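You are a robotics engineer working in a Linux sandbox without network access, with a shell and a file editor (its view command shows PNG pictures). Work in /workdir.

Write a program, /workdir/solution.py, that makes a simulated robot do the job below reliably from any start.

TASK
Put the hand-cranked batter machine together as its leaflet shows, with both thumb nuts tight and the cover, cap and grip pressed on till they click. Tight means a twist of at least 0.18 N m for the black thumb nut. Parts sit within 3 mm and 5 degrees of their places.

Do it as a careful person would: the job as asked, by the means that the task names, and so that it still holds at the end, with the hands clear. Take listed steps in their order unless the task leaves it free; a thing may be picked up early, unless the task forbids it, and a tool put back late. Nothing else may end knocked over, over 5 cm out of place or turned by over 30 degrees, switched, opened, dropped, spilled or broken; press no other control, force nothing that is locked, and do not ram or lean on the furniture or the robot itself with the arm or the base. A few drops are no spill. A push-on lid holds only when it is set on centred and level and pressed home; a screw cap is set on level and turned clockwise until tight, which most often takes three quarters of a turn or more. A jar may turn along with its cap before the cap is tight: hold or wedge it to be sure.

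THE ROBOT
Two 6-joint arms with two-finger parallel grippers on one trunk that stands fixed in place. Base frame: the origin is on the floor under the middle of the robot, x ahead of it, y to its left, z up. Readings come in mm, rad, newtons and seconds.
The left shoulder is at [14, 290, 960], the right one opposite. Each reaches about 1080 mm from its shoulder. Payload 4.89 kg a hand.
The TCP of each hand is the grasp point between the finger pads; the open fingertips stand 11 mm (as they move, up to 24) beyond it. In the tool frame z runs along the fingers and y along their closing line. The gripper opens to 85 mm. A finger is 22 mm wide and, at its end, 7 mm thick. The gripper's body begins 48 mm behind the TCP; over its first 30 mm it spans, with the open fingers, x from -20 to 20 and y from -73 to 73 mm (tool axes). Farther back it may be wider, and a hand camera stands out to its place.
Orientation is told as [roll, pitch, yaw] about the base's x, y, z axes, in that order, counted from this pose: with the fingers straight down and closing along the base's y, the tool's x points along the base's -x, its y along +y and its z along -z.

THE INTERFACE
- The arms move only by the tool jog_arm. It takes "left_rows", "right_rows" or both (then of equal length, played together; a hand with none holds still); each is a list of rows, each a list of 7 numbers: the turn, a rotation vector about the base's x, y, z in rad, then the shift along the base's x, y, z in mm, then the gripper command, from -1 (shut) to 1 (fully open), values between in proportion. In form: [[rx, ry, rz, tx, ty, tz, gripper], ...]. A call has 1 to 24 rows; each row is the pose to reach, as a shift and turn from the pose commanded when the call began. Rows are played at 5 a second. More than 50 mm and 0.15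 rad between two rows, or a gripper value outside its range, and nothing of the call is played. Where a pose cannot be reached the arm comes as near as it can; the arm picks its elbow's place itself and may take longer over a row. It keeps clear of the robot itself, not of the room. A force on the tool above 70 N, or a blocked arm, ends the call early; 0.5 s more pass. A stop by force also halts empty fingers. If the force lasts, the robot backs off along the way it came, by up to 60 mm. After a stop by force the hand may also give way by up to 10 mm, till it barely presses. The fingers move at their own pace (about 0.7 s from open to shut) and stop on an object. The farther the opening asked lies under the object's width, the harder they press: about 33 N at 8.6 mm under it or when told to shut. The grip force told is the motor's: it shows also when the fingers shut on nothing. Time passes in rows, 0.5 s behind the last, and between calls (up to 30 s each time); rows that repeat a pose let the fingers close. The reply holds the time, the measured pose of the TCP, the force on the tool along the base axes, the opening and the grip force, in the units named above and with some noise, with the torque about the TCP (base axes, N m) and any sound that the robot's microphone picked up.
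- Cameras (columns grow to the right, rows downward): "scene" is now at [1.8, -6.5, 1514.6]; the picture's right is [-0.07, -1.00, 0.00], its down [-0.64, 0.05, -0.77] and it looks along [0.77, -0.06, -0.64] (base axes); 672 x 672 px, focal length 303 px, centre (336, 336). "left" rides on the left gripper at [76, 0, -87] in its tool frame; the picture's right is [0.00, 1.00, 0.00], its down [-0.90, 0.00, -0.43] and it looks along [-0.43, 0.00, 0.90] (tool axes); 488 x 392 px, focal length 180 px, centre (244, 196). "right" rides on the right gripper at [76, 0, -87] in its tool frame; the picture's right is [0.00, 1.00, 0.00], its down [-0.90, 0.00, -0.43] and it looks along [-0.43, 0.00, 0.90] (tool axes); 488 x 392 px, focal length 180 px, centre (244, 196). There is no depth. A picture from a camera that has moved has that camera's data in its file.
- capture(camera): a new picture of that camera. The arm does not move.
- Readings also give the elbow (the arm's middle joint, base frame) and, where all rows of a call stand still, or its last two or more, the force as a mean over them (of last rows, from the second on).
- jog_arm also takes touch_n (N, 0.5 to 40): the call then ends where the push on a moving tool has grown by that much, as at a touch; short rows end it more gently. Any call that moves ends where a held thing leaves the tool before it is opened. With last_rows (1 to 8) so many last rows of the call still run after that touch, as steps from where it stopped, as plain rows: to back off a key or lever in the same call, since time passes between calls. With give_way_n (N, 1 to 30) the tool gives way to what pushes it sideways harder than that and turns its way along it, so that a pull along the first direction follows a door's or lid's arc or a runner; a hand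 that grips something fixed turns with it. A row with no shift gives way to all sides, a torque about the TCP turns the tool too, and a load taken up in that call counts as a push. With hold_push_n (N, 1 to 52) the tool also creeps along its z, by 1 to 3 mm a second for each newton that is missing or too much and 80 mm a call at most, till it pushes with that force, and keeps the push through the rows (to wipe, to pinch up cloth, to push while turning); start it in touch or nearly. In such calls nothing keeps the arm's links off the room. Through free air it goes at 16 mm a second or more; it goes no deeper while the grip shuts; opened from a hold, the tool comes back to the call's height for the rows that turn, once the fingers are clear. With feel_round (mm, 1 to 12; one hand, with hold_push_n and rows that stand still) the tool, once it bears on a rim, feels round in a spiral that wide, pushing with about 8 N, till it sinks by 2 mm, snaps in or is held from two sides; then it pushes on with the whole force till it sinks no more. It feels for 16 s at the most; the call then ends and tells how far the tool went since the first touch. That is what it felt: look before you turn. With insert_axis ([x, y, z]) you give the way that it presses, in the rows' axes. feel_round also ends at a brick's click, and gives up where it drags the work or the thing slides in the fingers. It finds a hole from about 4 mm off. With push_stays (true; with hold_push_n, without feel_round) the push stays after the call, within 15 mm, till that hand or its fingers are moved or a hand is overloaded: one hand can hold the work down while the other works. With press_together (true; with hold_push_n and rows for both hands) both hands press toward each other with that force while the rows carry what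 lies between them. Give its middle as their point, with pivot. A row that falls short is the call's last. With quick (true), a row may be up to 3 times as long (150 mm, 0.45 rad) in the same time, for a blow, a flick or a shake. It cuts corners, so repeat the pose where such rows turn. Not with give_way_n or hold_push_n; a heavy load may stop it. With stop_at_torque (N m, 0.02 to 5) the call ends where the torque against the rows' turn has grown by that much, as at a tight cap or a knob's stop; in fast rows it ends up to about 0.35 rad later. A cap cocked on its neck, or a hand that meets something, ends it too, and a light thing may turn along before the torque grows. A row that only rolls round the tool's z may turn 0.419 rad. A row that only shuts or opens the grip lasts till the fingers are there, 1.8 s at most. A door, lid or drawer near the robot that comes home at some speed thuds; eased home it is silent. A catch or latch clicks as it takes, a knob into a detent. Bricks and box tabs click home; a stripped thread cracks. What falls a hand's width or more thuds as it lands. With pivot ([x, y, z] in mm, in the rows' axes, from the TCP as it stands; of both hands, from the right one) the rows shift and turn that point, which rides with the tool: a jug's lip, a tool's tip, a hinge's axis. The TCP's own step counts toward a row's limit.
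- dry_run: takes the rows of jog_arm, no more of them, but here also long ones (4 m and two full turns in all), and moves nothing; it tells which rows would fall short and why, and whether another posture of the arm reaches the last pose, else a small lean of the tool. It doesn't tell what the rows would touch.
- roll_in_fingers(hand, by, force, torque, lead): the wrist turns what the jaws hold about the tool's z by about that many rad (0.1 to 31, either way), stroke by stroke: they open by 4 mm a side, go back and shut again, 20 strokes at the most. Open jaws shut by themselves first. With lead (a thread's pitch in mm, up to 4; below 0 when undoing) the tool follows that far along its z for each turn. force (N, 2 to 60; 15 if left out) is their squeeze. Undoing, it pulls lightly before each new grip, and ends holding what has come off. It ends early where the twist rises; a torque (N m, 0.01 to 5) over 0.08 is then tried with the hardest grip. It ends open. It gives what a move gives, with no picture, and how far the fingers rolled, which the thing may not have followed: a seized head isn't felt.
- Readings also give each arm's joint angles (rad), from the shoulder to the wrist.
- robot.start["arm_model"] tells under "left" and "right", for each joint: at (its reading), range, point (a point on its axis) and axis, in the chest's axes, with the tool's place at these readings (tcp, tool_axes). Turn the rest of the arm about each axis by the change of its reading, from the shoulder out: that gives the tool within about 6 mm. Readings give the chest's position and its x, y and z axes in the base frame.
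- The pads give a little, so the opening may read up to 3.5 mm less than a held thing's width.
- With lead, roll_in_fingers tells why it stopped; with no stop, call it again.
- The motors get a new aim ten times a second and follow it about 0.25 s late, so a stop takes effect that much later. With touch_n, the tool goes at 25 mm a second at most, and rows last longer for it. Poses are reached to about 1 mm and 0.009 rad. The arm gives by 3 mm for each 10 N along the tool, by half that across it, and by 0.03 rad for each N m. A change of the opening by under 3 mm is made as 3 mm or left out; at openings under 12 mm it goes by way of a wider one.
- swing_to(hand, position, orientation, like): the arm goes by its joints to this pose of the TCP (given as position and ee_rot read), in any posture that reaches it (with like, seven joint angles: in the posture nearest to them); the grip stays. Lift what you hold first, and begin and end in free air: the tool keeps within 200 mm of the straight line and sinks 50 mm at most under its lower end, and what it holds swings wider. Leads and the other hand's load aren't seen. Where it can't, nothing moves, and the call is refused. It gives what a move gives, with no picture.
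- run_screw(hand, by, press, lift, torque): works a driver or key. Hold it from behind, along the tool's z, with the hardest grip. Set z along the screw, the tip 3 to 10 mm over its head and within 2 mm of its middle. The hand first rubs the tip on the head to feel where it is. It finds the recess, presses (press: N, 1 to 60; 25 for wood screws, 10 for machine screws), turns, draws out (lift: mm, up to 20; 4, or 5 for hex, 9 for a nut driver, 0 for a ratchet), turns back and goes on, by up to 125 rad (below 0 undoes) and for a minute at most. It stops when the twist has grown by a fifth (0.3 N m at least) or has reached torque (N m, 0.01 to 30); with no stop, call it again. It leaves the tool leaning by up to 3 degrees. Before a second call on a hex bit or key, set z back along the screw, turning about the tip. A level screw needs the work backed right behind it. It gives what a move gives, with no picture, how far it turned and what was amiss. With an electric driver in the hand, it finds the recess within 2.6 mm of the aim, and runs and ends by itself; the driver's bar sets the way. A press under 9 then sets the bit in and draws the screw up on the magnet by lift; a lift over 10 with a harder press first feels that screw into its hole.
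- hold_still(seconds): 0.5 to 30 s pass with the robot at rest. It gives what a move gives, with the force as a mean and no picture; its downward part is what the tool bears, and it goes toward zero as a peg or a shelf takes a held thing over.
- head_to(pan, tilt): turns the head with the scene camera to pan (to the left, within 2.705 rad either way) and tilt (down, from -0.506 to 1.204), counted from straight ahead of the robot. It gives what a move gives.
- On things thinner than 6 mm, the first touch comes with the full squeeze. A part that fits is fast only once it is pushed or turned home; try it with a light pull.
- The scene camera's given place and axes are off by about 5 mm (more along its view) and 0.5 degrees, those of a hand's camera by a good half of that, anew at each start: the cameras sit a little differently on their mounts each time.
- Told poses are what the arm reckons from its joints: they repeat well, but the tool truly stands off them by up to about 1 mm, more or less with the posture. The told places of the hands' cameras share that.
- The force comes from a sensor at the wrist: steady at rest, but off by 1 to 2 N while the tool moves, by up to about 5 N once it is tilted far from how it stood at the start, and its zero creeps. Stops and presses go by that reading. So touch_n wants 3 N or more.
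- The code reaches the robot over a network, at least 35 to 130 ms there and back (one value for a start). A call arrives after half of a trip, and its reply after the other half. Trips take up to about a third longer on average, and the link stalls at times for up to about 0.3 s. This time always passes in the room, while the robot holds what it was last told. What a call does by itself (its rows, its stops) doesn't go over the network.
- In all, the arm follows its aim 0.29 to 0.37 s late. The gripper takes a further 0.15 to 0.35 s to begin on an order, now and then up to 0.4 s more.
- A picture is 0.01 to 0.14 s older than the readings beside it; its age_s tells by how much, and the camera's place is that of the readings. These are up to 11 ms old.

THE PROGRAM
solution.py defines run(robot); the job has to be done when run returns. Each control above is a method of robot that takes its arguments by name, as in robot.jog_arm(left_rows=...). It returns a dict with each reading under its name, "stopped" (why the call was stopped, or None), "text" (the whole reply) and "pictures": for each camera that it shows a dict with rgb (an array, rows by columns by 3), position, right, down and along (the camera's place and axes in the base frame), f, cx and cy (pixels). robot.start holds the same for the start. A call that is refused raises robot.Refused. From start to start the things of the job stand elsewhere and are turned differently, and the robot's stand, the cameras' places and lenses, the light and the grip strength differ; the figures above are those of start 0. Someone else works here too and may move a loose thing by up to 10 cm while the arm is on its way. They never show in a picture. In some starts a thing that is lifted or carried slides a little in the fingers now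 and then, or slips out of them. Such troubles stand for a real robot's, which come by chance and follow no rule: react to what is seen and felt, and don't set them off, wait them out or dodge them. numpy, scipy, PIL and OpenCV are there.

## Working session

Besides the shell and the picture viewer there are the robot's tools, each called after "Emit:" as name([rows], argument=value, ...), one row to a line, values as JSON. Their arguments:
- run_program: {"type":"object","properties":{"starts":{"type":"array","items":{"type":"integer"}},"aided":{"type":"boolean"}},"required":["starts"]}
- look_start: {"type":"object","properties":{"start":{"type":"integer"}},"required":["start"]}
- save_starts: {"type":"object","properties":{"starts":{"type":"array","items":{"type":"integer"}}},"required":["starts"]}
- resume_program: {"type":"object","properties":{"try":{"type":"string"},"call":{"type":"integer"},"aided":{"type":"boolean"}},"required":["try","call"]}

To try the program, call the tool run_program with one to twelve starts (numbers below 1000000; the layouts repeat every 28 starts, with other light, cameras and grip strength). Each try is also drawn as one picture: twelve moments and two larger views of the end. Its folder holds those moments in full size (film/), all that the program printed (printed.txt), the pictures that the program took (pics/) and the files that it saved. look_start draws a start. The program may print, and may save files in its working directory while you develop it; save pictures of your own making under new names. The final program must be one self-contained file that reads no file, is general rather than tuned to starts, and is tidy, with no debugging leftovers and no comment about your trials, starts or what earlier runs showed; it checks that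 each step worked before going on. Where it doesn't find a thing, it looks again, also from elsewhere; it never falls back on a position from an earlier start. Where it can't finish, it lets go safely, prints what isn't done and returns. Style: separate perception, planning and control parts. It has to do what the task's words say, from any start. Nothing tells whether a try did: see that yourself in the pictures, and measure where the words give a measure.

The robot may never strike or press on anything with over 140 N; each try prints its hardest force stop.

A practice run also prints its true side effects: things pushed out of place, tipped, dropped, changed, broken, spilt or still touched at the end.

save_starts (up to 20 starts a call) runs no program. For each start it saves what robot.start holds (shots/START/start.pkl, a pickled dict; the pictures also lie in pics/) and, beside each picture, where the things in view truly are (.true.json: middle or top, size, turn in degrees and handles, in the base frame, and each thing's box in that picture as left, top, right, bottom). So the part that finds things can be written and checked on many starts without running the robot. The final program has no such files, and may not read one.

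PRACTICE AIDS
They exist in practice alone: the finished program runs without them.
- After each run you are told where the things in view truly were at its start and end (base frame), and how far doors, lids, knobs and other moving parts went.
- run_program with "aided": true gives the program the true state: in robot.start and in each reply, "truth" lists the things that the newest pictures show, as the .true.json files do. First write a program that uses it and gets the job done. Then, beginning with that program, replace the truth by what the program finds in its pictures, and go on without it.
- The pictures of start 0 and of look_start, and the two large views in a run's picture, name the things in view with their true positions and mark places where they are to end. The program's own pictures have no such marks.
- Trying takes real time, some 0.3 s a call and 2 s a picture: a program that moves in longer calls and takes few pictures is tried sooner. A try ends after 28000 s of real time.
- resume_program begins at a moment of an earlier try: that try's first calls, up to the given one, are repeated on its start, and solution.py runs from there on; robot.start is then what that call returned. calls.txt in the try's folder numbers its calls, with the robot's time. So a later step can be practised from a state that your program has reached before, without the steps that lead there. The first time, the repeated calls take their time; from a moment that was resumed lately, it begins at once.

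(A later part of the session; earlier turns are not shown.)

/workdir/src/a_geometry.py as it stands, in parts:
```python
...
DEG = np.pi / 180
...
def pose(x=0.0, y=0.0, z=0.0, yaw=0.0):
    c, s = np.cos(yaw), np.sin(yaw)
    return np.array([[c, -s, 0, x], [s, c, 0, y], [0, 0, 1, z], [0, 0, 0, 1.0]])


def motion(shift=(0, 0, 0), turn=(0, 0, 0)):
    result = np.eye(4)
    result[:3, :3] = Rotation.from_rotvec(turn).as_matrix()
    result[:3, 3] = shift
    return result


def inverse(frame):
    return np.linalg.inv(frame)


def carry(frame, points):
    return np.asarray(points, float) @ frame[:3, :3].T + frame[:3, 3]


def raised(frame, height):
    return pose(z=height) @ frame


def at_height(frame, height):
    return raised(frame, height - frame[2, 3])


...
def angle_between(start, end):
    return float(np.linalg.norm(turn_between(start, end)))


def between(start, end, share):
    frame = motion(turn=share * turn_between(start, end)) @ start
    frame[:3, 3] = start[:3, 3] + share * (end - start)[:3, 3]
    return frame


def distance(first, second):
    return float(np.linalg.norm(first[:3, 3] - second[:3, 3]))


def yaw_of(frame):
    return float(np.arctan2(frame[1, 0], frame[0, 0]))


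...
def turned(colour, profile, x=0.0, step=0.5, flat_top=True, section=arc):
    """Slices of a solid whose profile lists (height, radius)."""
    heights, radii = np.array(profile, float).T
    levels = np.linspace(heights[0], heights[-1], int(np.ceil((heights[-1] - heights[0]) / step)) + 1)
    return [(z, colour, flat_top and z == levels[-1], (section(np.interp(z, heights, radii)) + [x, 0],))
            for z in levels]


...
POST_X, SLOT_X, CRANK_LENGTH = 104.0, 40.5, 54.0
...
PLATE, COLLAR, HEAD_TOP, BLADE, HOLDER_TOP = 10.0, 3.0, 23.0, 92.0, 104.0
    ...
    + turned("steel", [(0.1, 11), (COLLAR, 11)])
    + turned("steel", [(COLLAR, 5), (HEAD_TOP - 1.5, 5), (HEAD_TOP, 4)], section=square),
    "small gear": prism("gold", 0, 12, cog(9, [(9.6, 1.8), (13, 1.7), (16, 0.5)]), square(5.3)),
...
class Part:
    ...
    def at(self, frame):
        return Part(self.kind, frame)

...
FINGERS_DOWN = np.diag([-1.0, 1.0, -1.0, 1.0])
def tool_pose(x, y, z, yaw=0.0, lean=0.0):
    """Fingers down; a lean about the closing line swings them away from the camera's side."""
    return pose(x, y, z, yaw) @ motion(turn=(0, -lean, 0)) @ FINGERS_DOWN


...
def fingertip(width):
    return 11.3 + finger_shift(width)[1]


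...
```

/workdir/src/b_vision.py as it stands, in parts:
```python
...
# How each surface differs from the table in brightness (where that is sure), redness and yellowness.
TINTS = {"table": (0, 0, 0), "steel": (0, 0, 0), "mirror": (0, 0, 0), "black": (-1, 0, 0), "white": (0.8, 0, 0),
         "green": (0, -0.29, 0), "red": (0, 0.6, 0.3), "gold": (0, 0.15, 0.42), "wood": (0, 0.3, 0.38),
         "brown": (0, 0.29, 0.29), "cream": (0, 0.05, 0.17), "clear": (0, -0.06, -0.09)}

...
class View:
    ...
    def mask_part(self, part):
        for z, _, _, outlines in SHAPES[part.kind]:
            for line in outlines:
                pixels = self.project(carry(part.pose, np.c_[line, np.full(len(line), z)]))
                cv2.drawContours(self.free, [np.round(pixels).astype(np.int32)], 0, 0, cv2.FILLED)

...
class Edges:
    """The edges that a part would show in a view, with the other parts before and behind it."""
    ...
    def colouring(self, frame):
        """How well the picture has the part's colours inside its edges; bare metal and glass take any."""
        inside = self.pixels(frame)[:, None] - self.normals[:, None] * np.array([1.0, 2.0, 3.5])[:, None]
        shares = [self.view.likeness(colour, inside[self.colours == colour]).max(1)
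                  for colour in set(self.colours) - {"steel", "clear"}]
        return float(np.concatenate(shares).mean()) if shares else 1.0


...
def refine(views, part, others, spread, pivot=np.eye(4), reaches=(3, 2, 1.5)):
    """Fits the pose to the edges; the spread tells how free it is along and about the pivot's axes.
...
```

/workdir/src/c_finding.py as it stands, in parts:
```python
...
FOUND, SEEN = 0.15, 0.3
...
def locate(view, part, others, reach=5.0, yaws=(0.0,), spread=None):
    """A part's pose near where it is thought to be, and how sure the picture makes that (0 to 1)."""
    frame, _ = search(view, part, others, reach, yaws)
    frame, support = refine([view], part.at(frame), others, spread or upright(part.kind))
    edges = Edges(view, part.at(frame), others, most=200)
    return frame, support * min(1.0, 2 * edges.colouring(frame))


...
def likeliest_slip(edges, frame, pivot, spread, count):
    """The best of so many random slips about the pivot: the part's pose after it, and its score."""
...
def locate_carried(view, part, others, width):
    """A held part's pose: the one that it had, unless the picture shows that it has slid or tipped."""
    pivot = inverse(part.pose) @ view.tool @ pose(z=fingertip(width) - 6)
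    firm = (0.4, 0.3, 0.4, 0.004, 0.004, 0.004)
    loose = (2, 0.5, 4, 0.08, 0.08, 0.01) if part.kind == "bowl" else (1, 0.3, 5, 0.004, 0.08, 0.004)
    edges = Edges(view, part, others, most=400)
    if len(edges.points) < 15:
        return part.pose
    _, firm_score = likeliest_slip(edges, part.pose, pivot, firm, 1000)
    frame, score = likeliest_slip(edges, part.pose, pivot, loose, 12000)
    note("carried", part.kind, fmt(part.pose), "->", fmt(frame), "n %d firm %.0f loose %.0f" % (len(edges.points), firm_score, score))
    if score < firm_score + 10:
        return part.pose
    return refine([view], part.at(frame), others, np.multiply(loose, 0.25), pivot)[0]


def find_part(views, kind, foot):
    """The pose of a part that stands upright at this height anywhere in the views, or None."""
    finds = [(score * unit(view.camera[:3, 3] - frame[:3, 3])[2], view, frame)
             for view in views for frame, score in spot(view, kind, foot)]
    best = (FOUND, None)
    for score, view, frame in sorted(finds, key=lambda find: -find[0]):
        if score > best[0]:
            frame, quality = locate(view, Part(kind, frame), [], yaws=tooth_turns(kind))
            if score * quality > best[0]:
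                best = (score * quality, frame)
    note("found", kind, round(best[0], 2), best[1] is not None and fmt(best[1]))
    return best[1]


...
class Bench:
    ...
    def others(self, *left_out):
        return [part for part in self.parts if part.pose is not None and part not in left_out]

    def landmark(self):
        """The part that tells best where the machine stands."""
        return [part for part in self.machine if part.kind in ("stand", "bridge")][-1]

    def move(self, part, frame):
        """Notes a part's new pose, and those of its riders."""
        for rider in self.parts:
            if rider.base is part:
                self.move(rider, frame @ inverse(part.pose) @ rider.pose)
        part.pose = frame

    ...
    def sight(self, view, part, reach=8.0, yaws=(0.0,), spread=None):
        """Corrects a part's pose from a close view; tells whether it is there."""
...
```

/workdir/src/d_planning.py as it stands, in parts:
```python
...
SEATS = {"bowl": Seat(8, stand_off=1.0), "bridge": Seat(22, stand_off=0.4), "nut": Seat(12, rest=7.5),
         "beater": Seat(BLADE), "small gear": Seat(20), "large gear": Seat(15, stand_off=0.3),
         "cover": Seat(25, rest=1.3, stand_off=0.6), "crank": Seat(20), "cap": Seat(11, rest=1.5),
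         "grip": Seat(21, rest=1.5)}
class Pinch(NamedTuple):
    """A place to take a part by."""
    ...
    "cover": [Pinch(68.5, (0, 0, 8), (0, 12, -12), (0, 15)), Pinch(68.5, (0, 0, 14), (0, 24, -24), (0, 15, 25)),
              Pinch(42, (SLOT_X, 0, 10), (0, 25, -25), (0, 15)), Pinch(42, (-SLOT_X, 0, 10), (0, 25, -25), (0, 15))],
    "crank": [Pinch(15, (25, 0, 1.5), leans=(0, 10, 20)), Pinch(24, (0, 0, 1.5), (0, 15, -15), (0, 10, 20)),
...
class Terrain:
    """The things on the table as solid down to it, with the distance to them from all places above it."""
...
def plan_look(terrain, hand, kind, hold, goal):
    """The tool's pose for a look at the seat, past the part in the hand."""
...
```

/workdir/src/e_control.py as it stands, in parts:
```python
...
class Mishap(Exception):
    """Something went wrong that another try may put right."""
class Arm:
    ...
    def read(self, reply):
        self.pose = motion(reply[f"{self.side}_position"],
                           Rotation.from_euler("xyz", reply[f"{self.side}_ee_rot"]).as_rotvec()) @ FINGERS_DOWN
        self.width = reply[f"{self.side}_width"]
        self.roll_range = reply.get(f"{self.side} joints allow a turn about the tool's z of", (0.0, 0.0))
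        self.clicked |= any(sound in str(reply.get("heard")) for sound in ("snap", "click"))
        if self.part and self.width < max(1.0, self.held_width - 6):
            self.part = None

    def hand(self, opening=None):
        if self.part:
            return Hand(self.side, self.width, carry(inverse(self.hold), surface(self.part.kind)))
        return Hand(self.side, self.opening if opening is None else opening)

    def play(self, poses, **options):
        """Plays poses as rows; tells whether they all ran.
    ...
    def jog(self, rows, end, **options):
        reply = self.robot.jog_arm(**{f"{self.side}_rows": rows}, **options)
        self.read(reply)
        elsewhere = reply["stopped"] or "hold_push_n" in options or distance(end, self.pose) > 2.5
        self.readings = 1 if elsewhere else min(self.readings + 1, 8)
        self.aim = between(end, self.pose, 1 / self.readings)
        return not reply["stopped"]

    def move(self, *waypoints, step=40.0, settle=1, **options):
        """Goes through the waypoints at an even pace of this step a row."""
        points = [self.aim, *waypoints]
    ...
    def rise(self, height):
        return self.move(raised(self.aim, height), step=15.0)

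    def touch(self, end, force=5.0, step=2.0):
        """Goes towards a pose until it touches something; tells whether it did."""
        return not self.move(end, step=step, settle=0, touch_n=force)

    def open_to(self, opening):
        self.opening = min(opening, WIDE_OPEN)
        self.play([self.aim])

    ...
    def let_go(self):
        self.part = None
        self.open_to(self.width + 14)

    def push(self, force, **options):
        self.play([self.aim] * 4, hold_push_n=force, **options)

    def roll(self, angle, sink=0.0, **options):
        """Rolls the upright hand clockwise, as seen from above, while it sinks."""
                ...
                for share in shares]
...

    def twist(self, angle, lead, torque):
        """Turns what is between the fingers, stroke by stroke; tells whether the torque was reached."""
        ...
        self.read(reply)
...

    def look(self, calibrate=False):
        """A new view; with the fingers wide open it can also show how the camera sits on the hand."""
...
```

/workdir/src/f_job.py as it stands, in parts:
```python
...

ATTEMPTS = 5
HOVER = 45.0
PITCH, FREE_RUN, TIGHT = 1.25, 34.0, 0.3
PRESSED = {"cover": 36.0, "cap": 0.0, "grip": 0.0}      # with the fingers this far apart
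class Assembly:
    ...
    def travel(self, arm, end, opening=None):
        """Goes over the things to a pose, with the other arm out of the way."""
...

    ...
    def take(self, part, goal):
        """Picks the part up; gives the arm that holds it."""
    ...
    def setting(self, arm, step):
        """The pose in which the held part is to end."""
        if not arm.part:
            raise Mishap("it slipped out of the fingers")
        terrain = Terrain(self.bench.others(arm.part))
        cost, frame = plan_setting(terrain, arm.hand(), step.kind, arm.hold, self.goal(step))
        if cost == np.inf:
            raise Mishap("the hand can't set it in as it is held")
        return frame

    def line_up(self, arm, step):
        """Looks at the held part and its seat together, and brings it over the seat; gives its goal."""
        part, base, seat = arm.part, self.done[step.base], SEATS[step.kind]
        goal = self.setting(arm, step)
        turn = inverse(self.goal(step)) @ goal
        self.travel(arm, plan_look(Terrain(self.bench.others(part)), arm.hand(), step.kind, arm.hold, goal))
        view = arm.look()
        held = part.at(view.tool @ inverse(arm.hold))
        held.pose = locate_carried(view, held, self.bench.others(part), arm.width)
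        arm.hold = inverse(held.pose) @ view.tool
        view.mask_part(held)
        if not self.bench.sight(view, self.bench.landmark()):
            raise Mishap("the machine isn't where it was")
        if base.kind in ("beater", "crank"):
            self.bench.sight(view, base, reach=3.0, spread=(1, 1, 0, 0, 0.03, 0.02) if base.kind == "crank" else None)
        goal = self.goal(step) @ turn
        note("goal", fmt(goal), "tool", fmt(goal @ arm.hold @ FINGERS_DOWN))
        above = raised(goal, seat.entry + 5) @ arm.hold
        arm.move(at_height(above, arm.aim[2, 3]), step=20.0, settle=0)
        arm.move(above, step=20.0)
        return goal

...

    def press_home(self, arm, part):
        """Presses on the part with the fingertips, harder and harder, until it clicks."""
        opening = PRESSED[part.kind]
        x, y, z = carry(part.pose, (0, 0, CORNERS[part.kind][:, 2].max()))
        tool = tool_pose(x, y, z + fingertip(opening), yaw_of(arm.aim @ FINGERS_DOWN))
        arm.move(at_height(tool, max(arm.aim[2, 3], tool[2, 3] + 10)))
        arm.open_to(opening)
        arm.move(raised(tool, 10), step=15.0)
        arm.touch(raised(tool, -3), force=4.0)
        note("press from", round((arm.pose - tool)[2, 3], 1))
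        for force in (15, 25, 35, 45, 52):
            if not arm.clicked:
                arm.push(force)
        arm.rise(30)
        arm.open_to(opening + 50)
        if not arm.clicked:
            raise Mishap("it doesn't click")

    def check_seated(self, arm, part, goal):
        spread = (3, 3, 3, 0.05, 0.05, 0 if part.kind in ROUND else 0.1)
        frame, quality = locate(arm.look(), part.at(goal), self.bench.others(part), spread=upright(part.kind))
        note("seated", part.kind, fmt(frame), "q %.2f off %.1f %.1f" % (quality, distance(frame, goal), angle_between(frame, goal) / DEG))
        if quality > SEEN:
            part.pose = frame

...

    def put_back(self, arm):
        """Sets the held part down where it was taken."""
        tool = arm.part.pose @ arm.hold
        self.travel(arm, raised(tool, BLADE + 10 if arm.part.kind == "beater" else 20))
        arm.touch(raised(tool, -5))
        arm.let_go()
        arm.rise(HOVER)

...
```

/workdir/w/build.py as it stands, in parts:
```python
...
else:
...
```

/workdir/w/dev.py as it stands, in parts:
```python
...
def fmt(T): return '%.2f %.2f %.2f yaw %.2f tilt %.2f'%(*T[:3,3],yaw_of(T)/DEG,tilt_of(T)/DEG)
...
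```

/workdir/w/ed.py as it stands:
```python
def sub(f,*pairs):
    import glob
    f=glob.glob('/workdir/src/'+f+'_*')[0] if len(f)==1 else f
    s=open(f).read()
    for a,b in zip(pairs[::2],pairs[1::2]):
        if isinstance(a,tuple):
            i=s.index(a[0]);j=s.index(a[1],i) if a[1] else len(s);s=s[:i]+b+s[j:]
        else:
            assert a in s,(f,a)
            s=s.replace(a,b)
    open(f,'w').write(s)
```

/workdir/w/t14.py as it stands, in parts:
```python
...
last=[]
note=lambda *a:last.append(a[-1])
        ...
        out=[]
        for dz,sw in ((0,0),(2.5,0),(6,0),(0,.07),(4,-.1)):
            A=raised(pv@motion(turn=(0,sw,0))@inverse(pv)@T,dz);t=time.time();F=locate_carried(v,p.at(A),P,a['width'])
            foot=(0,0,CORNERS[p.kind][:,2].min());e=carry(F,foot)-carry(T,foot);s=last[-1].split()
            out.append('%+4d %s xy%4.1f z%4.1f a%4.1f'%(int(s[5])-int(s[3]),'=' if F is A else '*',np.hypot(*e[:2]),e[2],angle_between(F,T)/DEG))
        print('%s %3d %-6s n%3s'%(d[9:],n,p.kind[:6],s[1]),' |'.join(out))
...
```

```bash
cd /workdir && python - <<'E'
exec(open('w/ed.py').read())
sub('a','''    + turned("steel", [(COLLAR, 5), (HEAD_TOP - 1.5, 5), (HEAD_TOP, 4)], section=square),''',
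'''    + turned("steel", [(COLLAR, 5), (HEAD_TOP - 2, 5)], flat_top=False, section=square)
    + turned("bevel", [(HEAD_TOP - 1.9, 5), (HEAD_TOP, 3.8)], section=square),''')
sub('b','''TINTS = {"table": (0, 0, 0), "steel": (0, 0, 0), "mirror": (0, 0, 0), "black": (-1, 0, 0), "white": (0.8, 0, 0),
         "green": (0, -0.29, 0), "red": (0, 0.6, 0.3), "gold": (0, 0.15, 0.42), "wood": (0, 0.3, 0.38),
         "brown": (0, 0.29, 0.29), "cream": (0, 0.05, 0.17), "clear": (0, -0.06, -0.09)}''',
'''TINTS = {"table": (0, 0, 0), "steel": (0, 0, 0), "bevel": (0, 0, 0), "mirror": (0, 0, 0), "black": (-1, 0, 0),
         "white": (0.8, 0, 0), "green": (0, -0.29, 0), "red": (0, 0.6, 0.3), "gold": (0, 0.15, 0.42),
         "wood": (0, 0.3, 0.38), "brown": (0, 0.29, 0.29), "cream": (0, 0.05, 0.17), "clear": (0, -0.06, -0.09)}''',
'{"steel", "clear"}]','{"steel", "bevel", "clear"}]')
sub('c',('''    firm = (0.4''',"def find_part"),
'''    droop = 0.08 if part.kind == "bowl" else 0.004
    firm, slid, tipped = np.array([(0.4, 0.3, 0.4, 0.004, 0.004, 0.004), (0.6, 0.3, 5, 0.004, 0.004, 0.004),
                                   (1.5, 0.4, 5, droop, 0.1, 0.004)])
    edges = Edges(view, part, others, most=400)
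    if len(edges.points) < 15:
        return part.pose
    result, (_, best) = part.pose, likeliest_slip(edges, part.pose, pivot, firm, 1000)
    for spread, count, lead in ((slid, 2000, 8), (tipped, 15000, 18)):
        frame, score = likeliest_slip(edges, part.pose, pivot, spread, count)
        note("carried" if lead == 8 else "  or", part.kind, fmt(part.pose), "->", fmt(frame), "n %d from %.0f to %.0f" % (len(edges.points), best, score))
        if score > best + lead:
            result, best = refine([view], part.at(frame), others, spread / 4, pivot, reaches=(2, 1.5))[0], score
    return result


''')
s=open('w/t14.py').read().replace("s=last[-1].split()","s=last[-1].split();r=last[-2].split()").replace("'%+4d %s","'%+4d%+4d %s").replace("%(int(s[5])","%(int(r[5])-int(r[3]),int(s[5])").replace("((0,0),(2.5,0),(6,0),(0,.07),(4,-.1))","((0,0),(3,0),(7,0),(4,-.12))")
open('w/t14.py','w').write(s)
E
python w/t14.py "" 016 017_start1 017_start6 | grep -v "^10 "
```

```text
17  21 bowl   n288  +11 +63 * xy 5.7 z-3.8 a 4.0 | +45 +63 * xy 5.1 z-4.3 a 3.7 | +83 +60 * xy 5.1 z-4.2 a 3.7 |  +2 +39 * xy 5.0 z-4.5 a 3.8
17 147 bridge n378   +2  +1 = xy 0.0 z 0.0 a 0.0 | +85  -4 * xy 0.1 z-0.8 a 0.1 |+185  -1 * xy 0.0 z-0.9 a 0.1 |  +1 +73 * xy 0.1 z-0.9 a 0.1
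17 165 nut    n100   -1  +1 = xy 0.0 z 0.0 a 0.0 | +37  +1 * xy 0.8 z-0.9 a 0.1 | +94  +1 * xy 1.3 z-1.4 a 0.1 | +76  +2 * xy 2.6 z-2.2 a 6.8
17 209 nut    n104   +0  +1 = xy 0.0 z-0.0 a 0.0 | +54  +0 * xy 1.6 z-1.1 a 0.1 | +79  +1 * xy 3.8 z-2.6 a 0.1 | +75  +1 * xy 3.5 z-2.0 a 6.8
17 255 beater n222   +0  +2 = xy 0.0 z 0.0 a 0.0 | +16  +1 * xy 1.1 z-1.1 a 0.3 | +31  +0 * xy 1.8 z-1.3 a 0.3 | +29 +24 * xy 2.0 z-2.0 a 0.3
17 274 beater n264   -1  +4 = xy 0.0 z 0.0 a 0.0 | +31  +0 * xy 2.4 z-1.4 a 0.3 | +48  +5 * xy 4.1 z-3.0 a 0.2 | +32 +26 * xy 3.1 z-1.6 a 0.5
17 296 small  n376   +0  +6 = xy 0.0 z 0.0 a 0.0 | +13  +9 * xy 0.2 z 0.1 a 0.2 |+159  +2 * xy 0.1 z-0.1 a 0.2 | +40  +1 * xy 1.1 z 0.3 a 6.8
17 315 small  n373   -1 +12 = xy 0.0 z-0.0 a 0.0 | +29  +5 * xy 0.2 z-0.4 a 0.1 | +95  +6 * xy 0.3 z 0.0 a 0.2 | +70  +1 * xy 1.0 z-0.3 a 6.7
17 334 large  n344   +0  +3 = xy 0.0 z-0.0 a 0.0 | +20  +6 * xy 0.4 z-0.8 a 0.1 | +83  +5 * xy 0.4 z-1.0 a 0.1 | +59 +21 * xy 0.4 z 0.2 a 1.5
17 352 cover  n392   +5  +6 = xy 0.0 z 0.0 a 0.0 | +58  +5 * xy 0.1 z-1.5 a 0.2 | +78 +28 * xy 0.3 z-1.1 a 1.0 | +36 +29 * xy 0.1 z-1.7 a 0.2
17 377 crank  n342   +2  +2 = xy 0.0 z 0.0 a 0.0 | +33  +0 * xy 0.2 z-0.9 a 0.2 | +82  +1 * xy 0.1 z-0.7 a 0.1 | +17 +30 * xy 0.3 z-0.2 a 0.9
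17 394 cap    n 74   -1  +1 = xy 0.0 z 0.0 a 0.0 |  +9  +1 * xy 0.5 z 0.9 a 0.2 | +12  +2 * xy 0.8 z 1.6 a 0.1 | +23  +1 * xy 0.5 z 0.1 a 6.9
17 419 grip   n104   -1  +0 = xy 0.0 z 0.0 a 0.0 | +15  +0 * xy 0.1 z-0.3 a 0.1 | +31  +0 * xy 0.3 z 0.2 a 0.2 | +24  +6 * xy 1.9 z 1.0 a 6.9
1  21 bowl   n321   -1  -4 = xy 0.0 z 0.0 a 0.0 | +37  -4 * xy 0.5 z 0.7 a 0.2 |+156  +0 * xy 1.1 z 0.1 a 0.5 | +43 +56 * xy 1.1 z 0.9 a 0.5
1  38 bridge n382   -3  -4 = xy 0.0 z-0.0 a 0.0 | +92  -2 * xy 0.1 z-0.2 a 0.1 |+192  -6 * xy 0.1 z-0.1 a 0.3 |  +1 +84 * xy 0.1 z-0.3 a 0.2
1  55 nut    n109   +2  +4 = xy 0.0 z 0.0 a 0.0 | +17  +2 * xy 0.2 z-0.8 a 0.1 | +31  +2 * xy 0.2 z-0.6 a 0.1 | +24  +1 * xy 1.3 z-1.6 a 6.8
1 100 nut    n105   -2  +0 = xy 0.0 z 0.0 a 0.0 | +33  +1 * xy 0.2 z-0.2 a 0.1 | +69  +1 * xy 0.2 z 0.3 a 0.2 | +61  +1 * xy 1.3 z-0.9 a 6.9
1 144 beater n247   -1  +1 = xy 0.0 z-0.0 a 0.0 | +29  +2 * xy 2.2 z-1.2 a 0.5 | +38  +3 * xy 3.3 z-2.2 a 0.4 | +18 +13 * xy14.5 z-0.4 a 6.8
1 163 beater n209   -1  +1 = xy 0.0 z 0.0 a 0.0 | +29  +1 * xy 0.6 z-0.5 a 0.1 | +32  +0 * xy 1.1 z-0.9 a 0.1 | +11 +27 * xy 1.1 z 0.7 a 0.9
1 184 small  n359   -1  +0 = xy 0.0 z 0.0 a 0.0 | +16  +1 * xy 0.2 z-0.2 a 0.1 |+120  +1 * xy 0.3 z 0.3 a 0.2 | +43  +2 * xy 0.8 z 0.4 a 6.9
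1 203 small  n375   +0  +6 = xy 0.0 z 0.0 a 0.0 | +38  +6 * xy 0.2 z 0.1 a 0.2 |+158 +10 * xy 0.1 z-0.1 a 0.1 | +77  +3 * xy 1.2 z-0.0 a 6.6
1 222 large  n347   +0  +0 = xy 0.0 z-0.0 a 0.0 | +29  +2 * xy 0.1 z-0.2 a 0.2 | +78  +3 * xy 0.2 z 0.1 a 0.1 | +89 +12 * xy 2.9 z-1.6 a 6.7
6  21 bowl   n282   -1  -1 = xy 0.0 z 0.0 a 0.0 | +49  -2 * xy 0.5 z 0.5 a 0.2 |+155  -7 * xy 0.7 z 0.3 a 0.3 | +44 +52 * xy 0.8 z 0.3 a 0.5
6  38 bridge n383   +2  +0 = xy 0.0 z 0.0 a 0.0 |+100  +4 * xy 0.4 z-0.6 a 0.2 |+205  -8 * xy 0.4 z-0.6 a 0.3 |  +1 +84 * xy 0.4 z-0.5 a 0.4
6  56 nut    n107   +0  +1 = xy 0.0 z 0.0 a 0.0 | +23  +0 * xy 0.7 z-0.4 a 0.1 | +69  +1 * xy 1.2 z-0.8 a 0.1 | +95  +1 * xy 2.6 z-1.5 a 6.9
6 101 nut    n100   +2  +3 = xy 0.0 z-0.0 a 0.0 | +24  +0 * xy 1.2 z 0.3 a 0.1 | +57  +2 * xy 3.3 z-1.2 a 0.1 | +24  +2 * xy 3.0 z-0.4 a 7.0
6 146 beater n222   -1  +1 = xy 0.0 z 0.0 a 0.0 | +39  +0 * xy 0.5 z-0.9 a 0.1 | +48  +1 * xy 1.7 z-1.7 a 0.1 | +33 +35 * xy 0.4 z 0.1 a 0.5
6 165 beater n224  +48  +2 * xy 0.8 z-5.9 a 0.2 | +40  +2 * xy 2.3 z-7.6 a 0.1 | +59  +4 * xy 2.2 z-7.9 a 0.3 | +23 +48 * xy 1.3 z-6.2 a 0.1
0.6292455196380615
```

```bash
cd /workdir && python - <<'E'
exec(open('w/ed.py').read())
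sub('c','''    pivot = inverse(part.pose) @ view.tool @ pose(z=fingertip(width) - 6)
    droop''','''    pivot = inverse(part.pose) @ pose(*carry(view.tool, (0, 0, fingertip(width) - 6)), yaw_of(view.tool))
    droop''',
'''            result, best = refine([view], part.at(frame), others, spread / 4, pivot, reaches=(2, 1.5))[0], score
''','''            result, best = likeliest_slip(edges, frame, pivot, spread / 6, 2000)[0], score
''')
sub('d','''Pinch(42, (SLOT_X, 0, 10), (0, 25, -25), (0, 15)), Pinch(42, (-SLOT_X, 0, 10), (0, 25, -25), (0, 15))],''',
'''*(Pinch(42, (x, 0, 10), leans=(0, 15, 25)) for x in (-SLOT_X - 2, SLOT_X + 2))],''')
sub('e','''    def push(self, force, **options):
        self.play([self.aim] * 4, hold_push_n=force, **options)
''','''    def push(self, force, *waypoints, **options):
        """Pushes down with a force, on the spot or through waypoints."""
        self.move(self.aim, *waypoints, settle=3, hold_push_n=force, insert_axis=[0, 0, -1], **options)

    def tug(self):
        """Pulls lightly upwards; tells whether that was resisted."""
        return self.touch(raised(self.aim, 3), step=1.0)

    def load_pose(self):
        return self.pose @ inverse(self.hold)
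''')
sub('f',('''    def line_up(''','''    def press_home'''),
'''    def look_past_load(self, arm):
        """A view with the held part masked, after noting how that sits in the fingers now."""
        view = arm.look()
        held = arm.part.at(view.tool @ inverse(arm.hold))
        held.pose = locate_carried(view, held, self.bench.others(arm.part), arm.width)
        arm.hold = inverse(held.pose) @ view.tool
        view.mask_part(held)
        return view

    def line_up(self, arm, step):
        """Looks at the held part and its seat together, and brings it over the seat; gives its goal."""
        base = self.done[step.base]
        goal = self.setting(arm, step)
        turn = inverse(self.goal(step)) @ goal
        self.travel(arm, plan_look(Terrain(self.bench.others(arm.part)), arm.hand(), step.kind, arm.hold, goal))
        view = self.look_past_load(arm)
        if not self.bench.sight(view, self.bench.landmark()):
            raise Mishap("the machine isn't where it was")
        if base.kind in ("beater", "crank"):
            self.bench.sight(view, base, reach=3.0, spread=(1, 1, 0, 0, 0.03, 0.02) if base.kind == "crank" else None)
        goal = self.goal(step) @ turn
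        note("goal", fmt(goal), "tool", fmt(goal @ arm.hold @ FINGERS_DOWN))
        above = raised(goal, SEATS[step.kind].entry + 15) @ arm.hold
        arm.move(at_height(above, max(arm.aim[2, 3], above[2, 3])), step=20.0, settle=0)
        arm.move(above, step=20.0)
        return goal

    def set_in(self, arm, step):
        """Lowers the held part into its seat, feeling for it where it doesn't go in at once."""
        for _ in range(3):
            goal = self.line_up(arm, step)
            above, resting = arm.aim, raised(goal, SEATS[step.kind].rest)
            arm.touch(raised(resting, -2) @ arm.hold)
            note("gap", (arm.load_pose() - resting)[:3, 3].round(1))
            for gap, options in ((0.6, {}), (1.8, {"feel_round": 4.0})):
                if (arm.load_pose() - resting)[2, 3] > gap:
                    arm.push(7.0, **options)
                    note("gap after", options, (arm.load_pose() - resting)[:3, 3].round(1))
            self.look_past_load(arm)
            if (arm.load_pose() - resting)[2, 3] < 2.2:
                return goal
            arm.rise(above[2, 3] - arm.pose[2, 3])
        raise Mishap("it doesn't go in")

    def start_thread(self, arm):
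        """Turns the held nut under a light push until its thread has taken."""
        for _ in range(3):
            axis, start = motion(arm.load_pose()[:3, 3]), arm.aim
            angle = float(np.clip(max(arm.roll_range) - 0.4, 0.3, 2.2))
            turn = [axis @ pose(yaw=-each) @ inverse(axis) @ start for each in np.linspace(0, angle, 20)]
            arm.push(5.0, *turn)
            if arm.tug():
                return angle
            arm.move(*(raised(tool, 2) for tool in turn[::-1]))
        raise Mishap("its thread doesn't take")

    def screw_down(self, arm):
        """Starts the held nut on its thread, runs it down in long strokes and tightens it."""
        x, y, z = arm.load_pose()[:3, 3]
        turned_by, width = self.start_thread(arm), arm.width
        arm.let_go()
        arm.move(tool_pose(x, y, z + 3 + fingertip(width), yaw_of(arm.aim @ FINGERS_DOWN)))
        running = True
        while running and turned_by < FREE_RUN - 0.5:
            arm.roll(min(arm.roll_range) + 0.15)
            arm.open_to(width - 4.5)
            if abs(arm.width - width) > 2.5:
                arm.open_to(width + 14)
                raise Mishap("it has left its stud")
            angle = min(max(arm.roll_range) - 0.15, FREE_RUN - turned_by)
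            running = arm.roll(angle, PITCH * angle / (2 * np.pi), stop_at_torque=0.1)
            turned_by += angle
            arm.open_to(width + 12)
        if not any(arm.twist(25.0, PITCH, TIGHT) for _ in range(2)):
            raise Mishap("it doesn't get tight")

''',
'''        if not arm.part:
            raise Mishap("it slipped out of the fingers")
''','',
('''    def check_seated''','''    def put_back'''),
'''    def check_seated(self, arm, part):
        """The pose in which a look finds the part that was set in."""
        frame, quality = locate(arm.look(), part, self.bench.machine, reach=3.0)
        note("seated", part.kind, fmt(frame), "q %.2f off %.1f %.1f" % (quality, distance(frame, part.pose), angle_between(frame, part.pose) / DEG))
        return frame if quality > SEEN and part.kind != "nut" else part.pose

    def put_on(self, step, part):
        arm = self.take(part, self.goal(step))
        arm.clicked = False
        placed = part.at(self.set_in(arm, step))
        if step.kind == "nut":
            self.screw_down(arm)
        else:
            arm.let_go()
        arm.rise(35)
        if step.kind in PRESSED and not arm.clicked:
            self.press_home(arm, placed)
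        part.pose, part.base = self.check_seated(arm, placed), self.done[step.base]
        self.bench.machine.append(part)
        self.done[step.name] = part

''')
sub('e','''        if self.part and self.width < max(1.0, self.held_width - 6):
            self.part = None
''','',
'''        self.aim = between(end, self.pose, 1 / self.readings)
''','''        self.aim = between(end, self.pose, 1 / self.readings)
        if self.part and self.width < max(1.0, self.held_width - 6):
            self.part = None
            raise Mishap("it slipped out of the fingers")
''')
sub('f','ATTEMPTS = 5','ATTEMPTS = 3')
E
python w/t14.py "nut" 016 017_start6; python w/t14.py "beater" 016 017_start1 017_start6; python w/t14.py bowl 016 017_start6; cat w/t11.py | head -40
```

```text
17 165 nut    n100   -1  +0 = xy 0.0 z 0.0 a 0.0 | +39  +2 * xy 0.4 z-0.7 a 0.1 | +96  +0 * xy 0.3 z-0.3 a 0.1 | +76  +3 * xy 1.9 z-1.1 a 6.8
17 209 nut    n104   +0  +0 = xy 0.0 z-0.0 a 0.0 | +54  +1 * xy 0.4 z-0.7 a 0.1 | +82  +0 * xy 0.3 z-0.3 a 0.1 | +75  +2 * xy 1.2 z-0.5 a 6.7
6  56 nut    n107   +0  +1 = xy 0.0 z 0.0 a 0.0 | +22  +1 * xy 0.4 z 0.3 a 0.2 | +70  +0 * xy 0.2 z 0.7 a 0.1 | +95  +1 * xy 1.7 z-0.5 a 6.8
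6 101 nut    n100   +3  +4 = xy 0.0 z-0.0 a 0.0 | +22  +2 * xy 0.0 z 0.7 a 0.3 | +57  +3 * xy 0.3 z 0.9 a 0.1 | +21  +5 * xy 1.9 z 0.4 a 6.9
0.27643537521362305
17 255 beater n222   +2  +3 = xy 0.0 z 0.0 a 0.0 | +14  +2 * xy 1.0 z-0.5 a 0.4 | +31  -1 * xy 0.6 z-0.1 a 0.2 | +32 +23 * xy 1.7 z-0.9 a 0.6
17 274 beater n264   -3  +3 = xy 0.0 z 0.0 a 0.0 | +29  +4 * xy 1.0 z-0.4 a 0.3 | +52  +1 * xy 1.0 z 0.1 a 0.4 | +36 +24 * xy 2.2 z-0.5 a 0.9
1 144 beater n247   -1  +3 = xy 0.0 z-0.0 a 0.0 | +29  +2 * xy 0.9 z 0.3 a 0.3 | +40  +3 * xy 1.0 z 0.1 a 0.4 | +20 +14 * xy12.4 z-3.1 a 6.8
1 163 beater n209   +0  +1 = xy 0.0 z 0.0 a 0.0 | +30  +1 * xy 0.8 z-0.3 a 0.3 | +32  +2 * xy 0.4 z 0.5 a 0.3 | +13 +25 * xy 1.6 z 1.3 a 1.4
6 146 beater n222   +0  +1 = xy 0.0 z 0.0 a 0.0 | +40  +0 * xy 0.4 z-0.7 a 0.1 | +51  -1 * xy 0.4 z-0.5 a 0.1 | +35 +33 * xy 1.1 z 0.2 a 0.8
6 165 beater n224  +49  +0 * xy 0.4 z-5.6 a 0.1 | +42  +1 * xy 0.2 z-5.1 a 0.1 | +67  -2 * xy 0.7 z-4.4 a 0.1 | +35 +34 * xy 2.6 z-6.2 a 0.8
0.6460845470428467
17  21 bowl   n288  +16 +57 * xy 7.2 z-3.0 a 4.5 | +51 +60 * xy 5.1 z-4.6 a 3.9 | +82 +59 * xy 3.5 z-4.9 a 2.9 |  +3 +46 * xy 3.8 z-5.3 a 2.8
6  21 bowl   n282   -1  -2 = xy 0.0 z 0.0 a 0.0 | +44 -14 * xy 0.4 z 0.1 a 0.2 |+161 -13 * xy 0.3 z-0.1 a 0.1 | +39 +65 * xy 0.4 z 0.5 a 0.6
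0.9874789714813232
exec(open('w/dev.py').read())
if not os.path.exists('w/layouts.pkl'):
    LY={}
    note=lambda *a:0
    for k in range(28):
        th=[]
        for s in (k,k+28): th+=sum((json.load(open(f))['things'] for f in glob.glob(f'shots/{s}/pics/*.true.json')),[])
        for n,V,P,t in surveys(f'runs/01[34]_start{k}'): th+=t
        st=pickle.load(open(f'shots/{k}/start.pkl','rb'));L=find_leaflet([View(st['pictures']['scene'])])
        LY[k]=(th,L);print(k,L is not None and fmt(L))
    pickle.dump(LY,open('w/layouts.pkl','wb'))
LY=pickle.load(open('w/layouts.pkl','rb'));N=[]
def note(*a):N.append(a)
for k in map(int,sys.argv[1:]):
    th,L=LY[k];P=true_parts(th)+[Part('leaflet',L if L is not None and 940<L[0,3] else pose(970,0,740,-np.pi/2))]
    bs=[p for p in P if p.kind=='beater']
    if not any(p.kind=='holder' for p in P) and len(bs)==2:P.append(Part('holder',at_height(between(bs[0].pose,bs[1].pose,.5),740)))
    for b in bs:b.base=([p for p in P if p.kind=='holder']+[None])[0]
    done={'stand':[p for p in P if p.kind=='stand'][0]};out=[];t=time.time()
    for st in STEPS:
        c=[p for p in P if p.kind==st.kind and p not in done.values()];goal=done[st.base].pose@st.offset
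        if not c: done[st.name]=Part(st.kind,goal);P.append(done[st.name]);out.append('?');continue
        p=min(c,key=lambda p:distance(p.pose,goal));O=[q for q in P if q is not p]
        g=plan_grasp(O,{s:rest_pose(s) for s in SIDES},p,goal)
        if g is None: out.append('NONE '+st.name)
        else:
            cost=float(N[-1][-1].split()[3])
            out.append(g.hand.side[0] if cost<6 else '\n   '+' '.join(map(str,N[-1][1:])))
        p.pose=goal;done[st.name]=p
    print(k,'%.0fs'%(time.time()-t),*out,flush=True)
```

```bash
cd /workdir && python - <<'E'
exec(open('w/ed.py').read())
sub('c','likeliest_slip(edges, frame, pivot, spread / 6, 2000)[0], score','refine([view], part.at(frame), others, spread / 4, pivot)[0], score')
E
(python w/t14.py "nut" 016 017_start6; python w/t14.py "beater" 016 017_start1 017_start6; python w/t14.py bowl 016 017_start6) & python w/t11.py 1 16 > /tmp/o.txt; wait; cat /tmp/o.txt
```

```text
17 165 nut    n100   -1  +0 = xy 0.0 z 0.0 a 0.0 | +39  +2 * xy 0.4 z-0.6 a 0.1 | +96  +0 * xy 0.3 z-0.5 a 0.1 | +76  +3 * xy 1.9 z-1.5 a 6.8
17 209 nut    n104   +0  +0 = xy 0.0 z-0.0 a 0.0 | +54  +1 * xy 0.4 z-0.3 a 0.1 | +82  +0 * xy 0.3 z-0.1 a 0.1 | +75  +2 * xy 1.3 z-0.6 a 6.7
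6  56 nut    n107   +0  +1 = xy 0.0 z 0.0 a 0.0 | +22  +1 * xy 0.4 z 0.1 a 0.2 | +70  +0 * xy 0.2 z 0.5 a 0.1 | +95  +1 * xy 1.8 z-0.8 a 6.8
6 101 nut    n100   +3  +4 = xy 0.0 z-0.0 a 0.0 | +22  +2 * xy 0.1 z 1.1 a 0.3 | +57  +3 * xy 0.2 z 1.2 a 0.1 | +21  +5 * xy 1.9 z 0.3 a 6.9
0.3492858409881592
17 255 beater n222   +2  +3 = xy 0.0 z 0.0 a 0.0 | +14  +2 * xy 1.2 z-0.3 a 0.4 | +31  -1 * xy 0.8 z-0.2 a 0.2 | +32 +23 * xy 1.7 z-0.7 a 0.5
17 274 beater n264   -3  +3 = xy 0.0 z 0.0 a 0.0 | +29  +4 * xy 1.2 z-0.2 a 0.4 | +52  +1 * xy 1.1 z 0.1 a 0.4 | +36 +24 * xy 3.0 z-0.4 a 1.3
1 144 beater n247   -1  +3 = xy 0.0 z-0.0 a 0.0 | +29  +2 * xy 1.2 z-0.1 a 0.4 | +40  +3 * xy 1.3 z 0.2 a 0.4 | +20 +14 * xy12.4 z-3.3 a 6.8
1 163 beater n209   +0  +1 = xy 0.0 z 0.0 a 0.0 | +30  +1 * xy 0.8 z-0.3 a 0.3 | +32  +2 * xy 0.4 z 0.3 a 0.3 | +13 +25 * xy 1.0 z 1.4 a 1.1
6 146 beater n222   +0  +1 = xy 0.0 z 0.0 a 0.0 | +40  +0 * xy 0.4 z-0.6 a 0.1 | +51  -1 * xy 0.4 z-0.7 a 0.1 | +35 +33 * xy 0.9 z 0.0 a 0.7
6 165 beater n224  +49  +0 * xy 0.4 z-5.3 a 0.1 | +42  +1 * xy 0.2 z-4.9 a 0.2 | +67  -2 * xy 0.6 z-4.5 a 0.1 | +35 +34 * xy 1.7 z-6.3 a 0.3
0.692007303237915
17  21 bowl   n288  +16 +57 * xy 6.9 z-2.8 a 4.3 | +51 +60 * xy 5.0 z-4.4 a 3.8 | +82 +59 * xy 4.3 z-4.9 a 3.6 |  +3 +46 * xy 4.9 z-4.4 a 3.7
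6  21 bowl   n282   -1  -2 = xy 0.0 z 0.0 a 0.0 | +44 -14 * xy 0.5 z 0.6 a 0.3 |+161 -13 * xy 0.4 z 0.5 a 0.2 | +39 +65 * xy 0.5 z 0.8 a 0.5
1.0860157012939453
1 11s l l l r r r r r r r r r r
16 10s l l 
   nut ('left', 51.5) 640.61 -7.97 769.98 yaw -7.00 tilt 20.00 room 18 cost 6.7 set yaw -10 r r r r r r 
   cover ('right', 85.0) 776.18 -339.91 773.54 yaw -66.00 tilt 15.00 room 12 cost 6.7 set yaw -61 r r r
```

```bash
cd /workdir && sed -i 's|others, spread / 4, pivot)\[0\], score|others, spread / 2, pivot, (5, 3, 2, 1.5))[0], score|' src/c_finding.py && python w/t14.py bowl 016 && python w/t14.py beater 016 017_start6 && python w/build.py dev
```

```text
17  21 bowl   n288  +16 +57 * xy 7.1 z-2.7 a 4.4 | +51 +60 * xy 5.2 z-4.2 a 3.8 | +82 +59 * xy 4.7 z-4.6 a 3.8 |  +3 +46 * xy 5.3 z-4.1 a 3.9
0.8608620166778564
17 255 beater n222   +2  +3 = xy 0.0 z 0.0 a 0.0 | +14  +2 * xy 1.3 z-0.3 a 0.4 | +31  -1 * xy 0.9 z-0.1 a 0.3 | +32 +23 * xy 1.9 z-0.9 a 0.5
17 274 beater n264   -3  +3 = xy 0.0 z 0.0 a 0.0 | +29  +4 * xy 1.3 z-0.3 a 0.4 | +52  +1 * xy 1.3 z 0.1 a 0.4 | +36 +24 * xy 2.8 z-0.5 a 1.1
6 146 beater n222   +0  +1 = xy 0.0 z 0.0 a 0.0 | +40  +0 * xy 0.5 z-0.6 a 0.1 | +51  -1 * xy 0.5 z-0.5 a 0.1 | +35 +33 * xy 1.0 z-0.0 a 0.7
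6 165 beater n224  +49  +0 * xy 0.4 z-5.3 a 0.1 | +42  +1 * xy 0.4 z-5.0 a 0.2 | +67  -2 * xy 0.4 z-4.3 a 0.1 | +35 +34 * xy 1.1 z-6.2 a 0.1
0.6779508590698242
```

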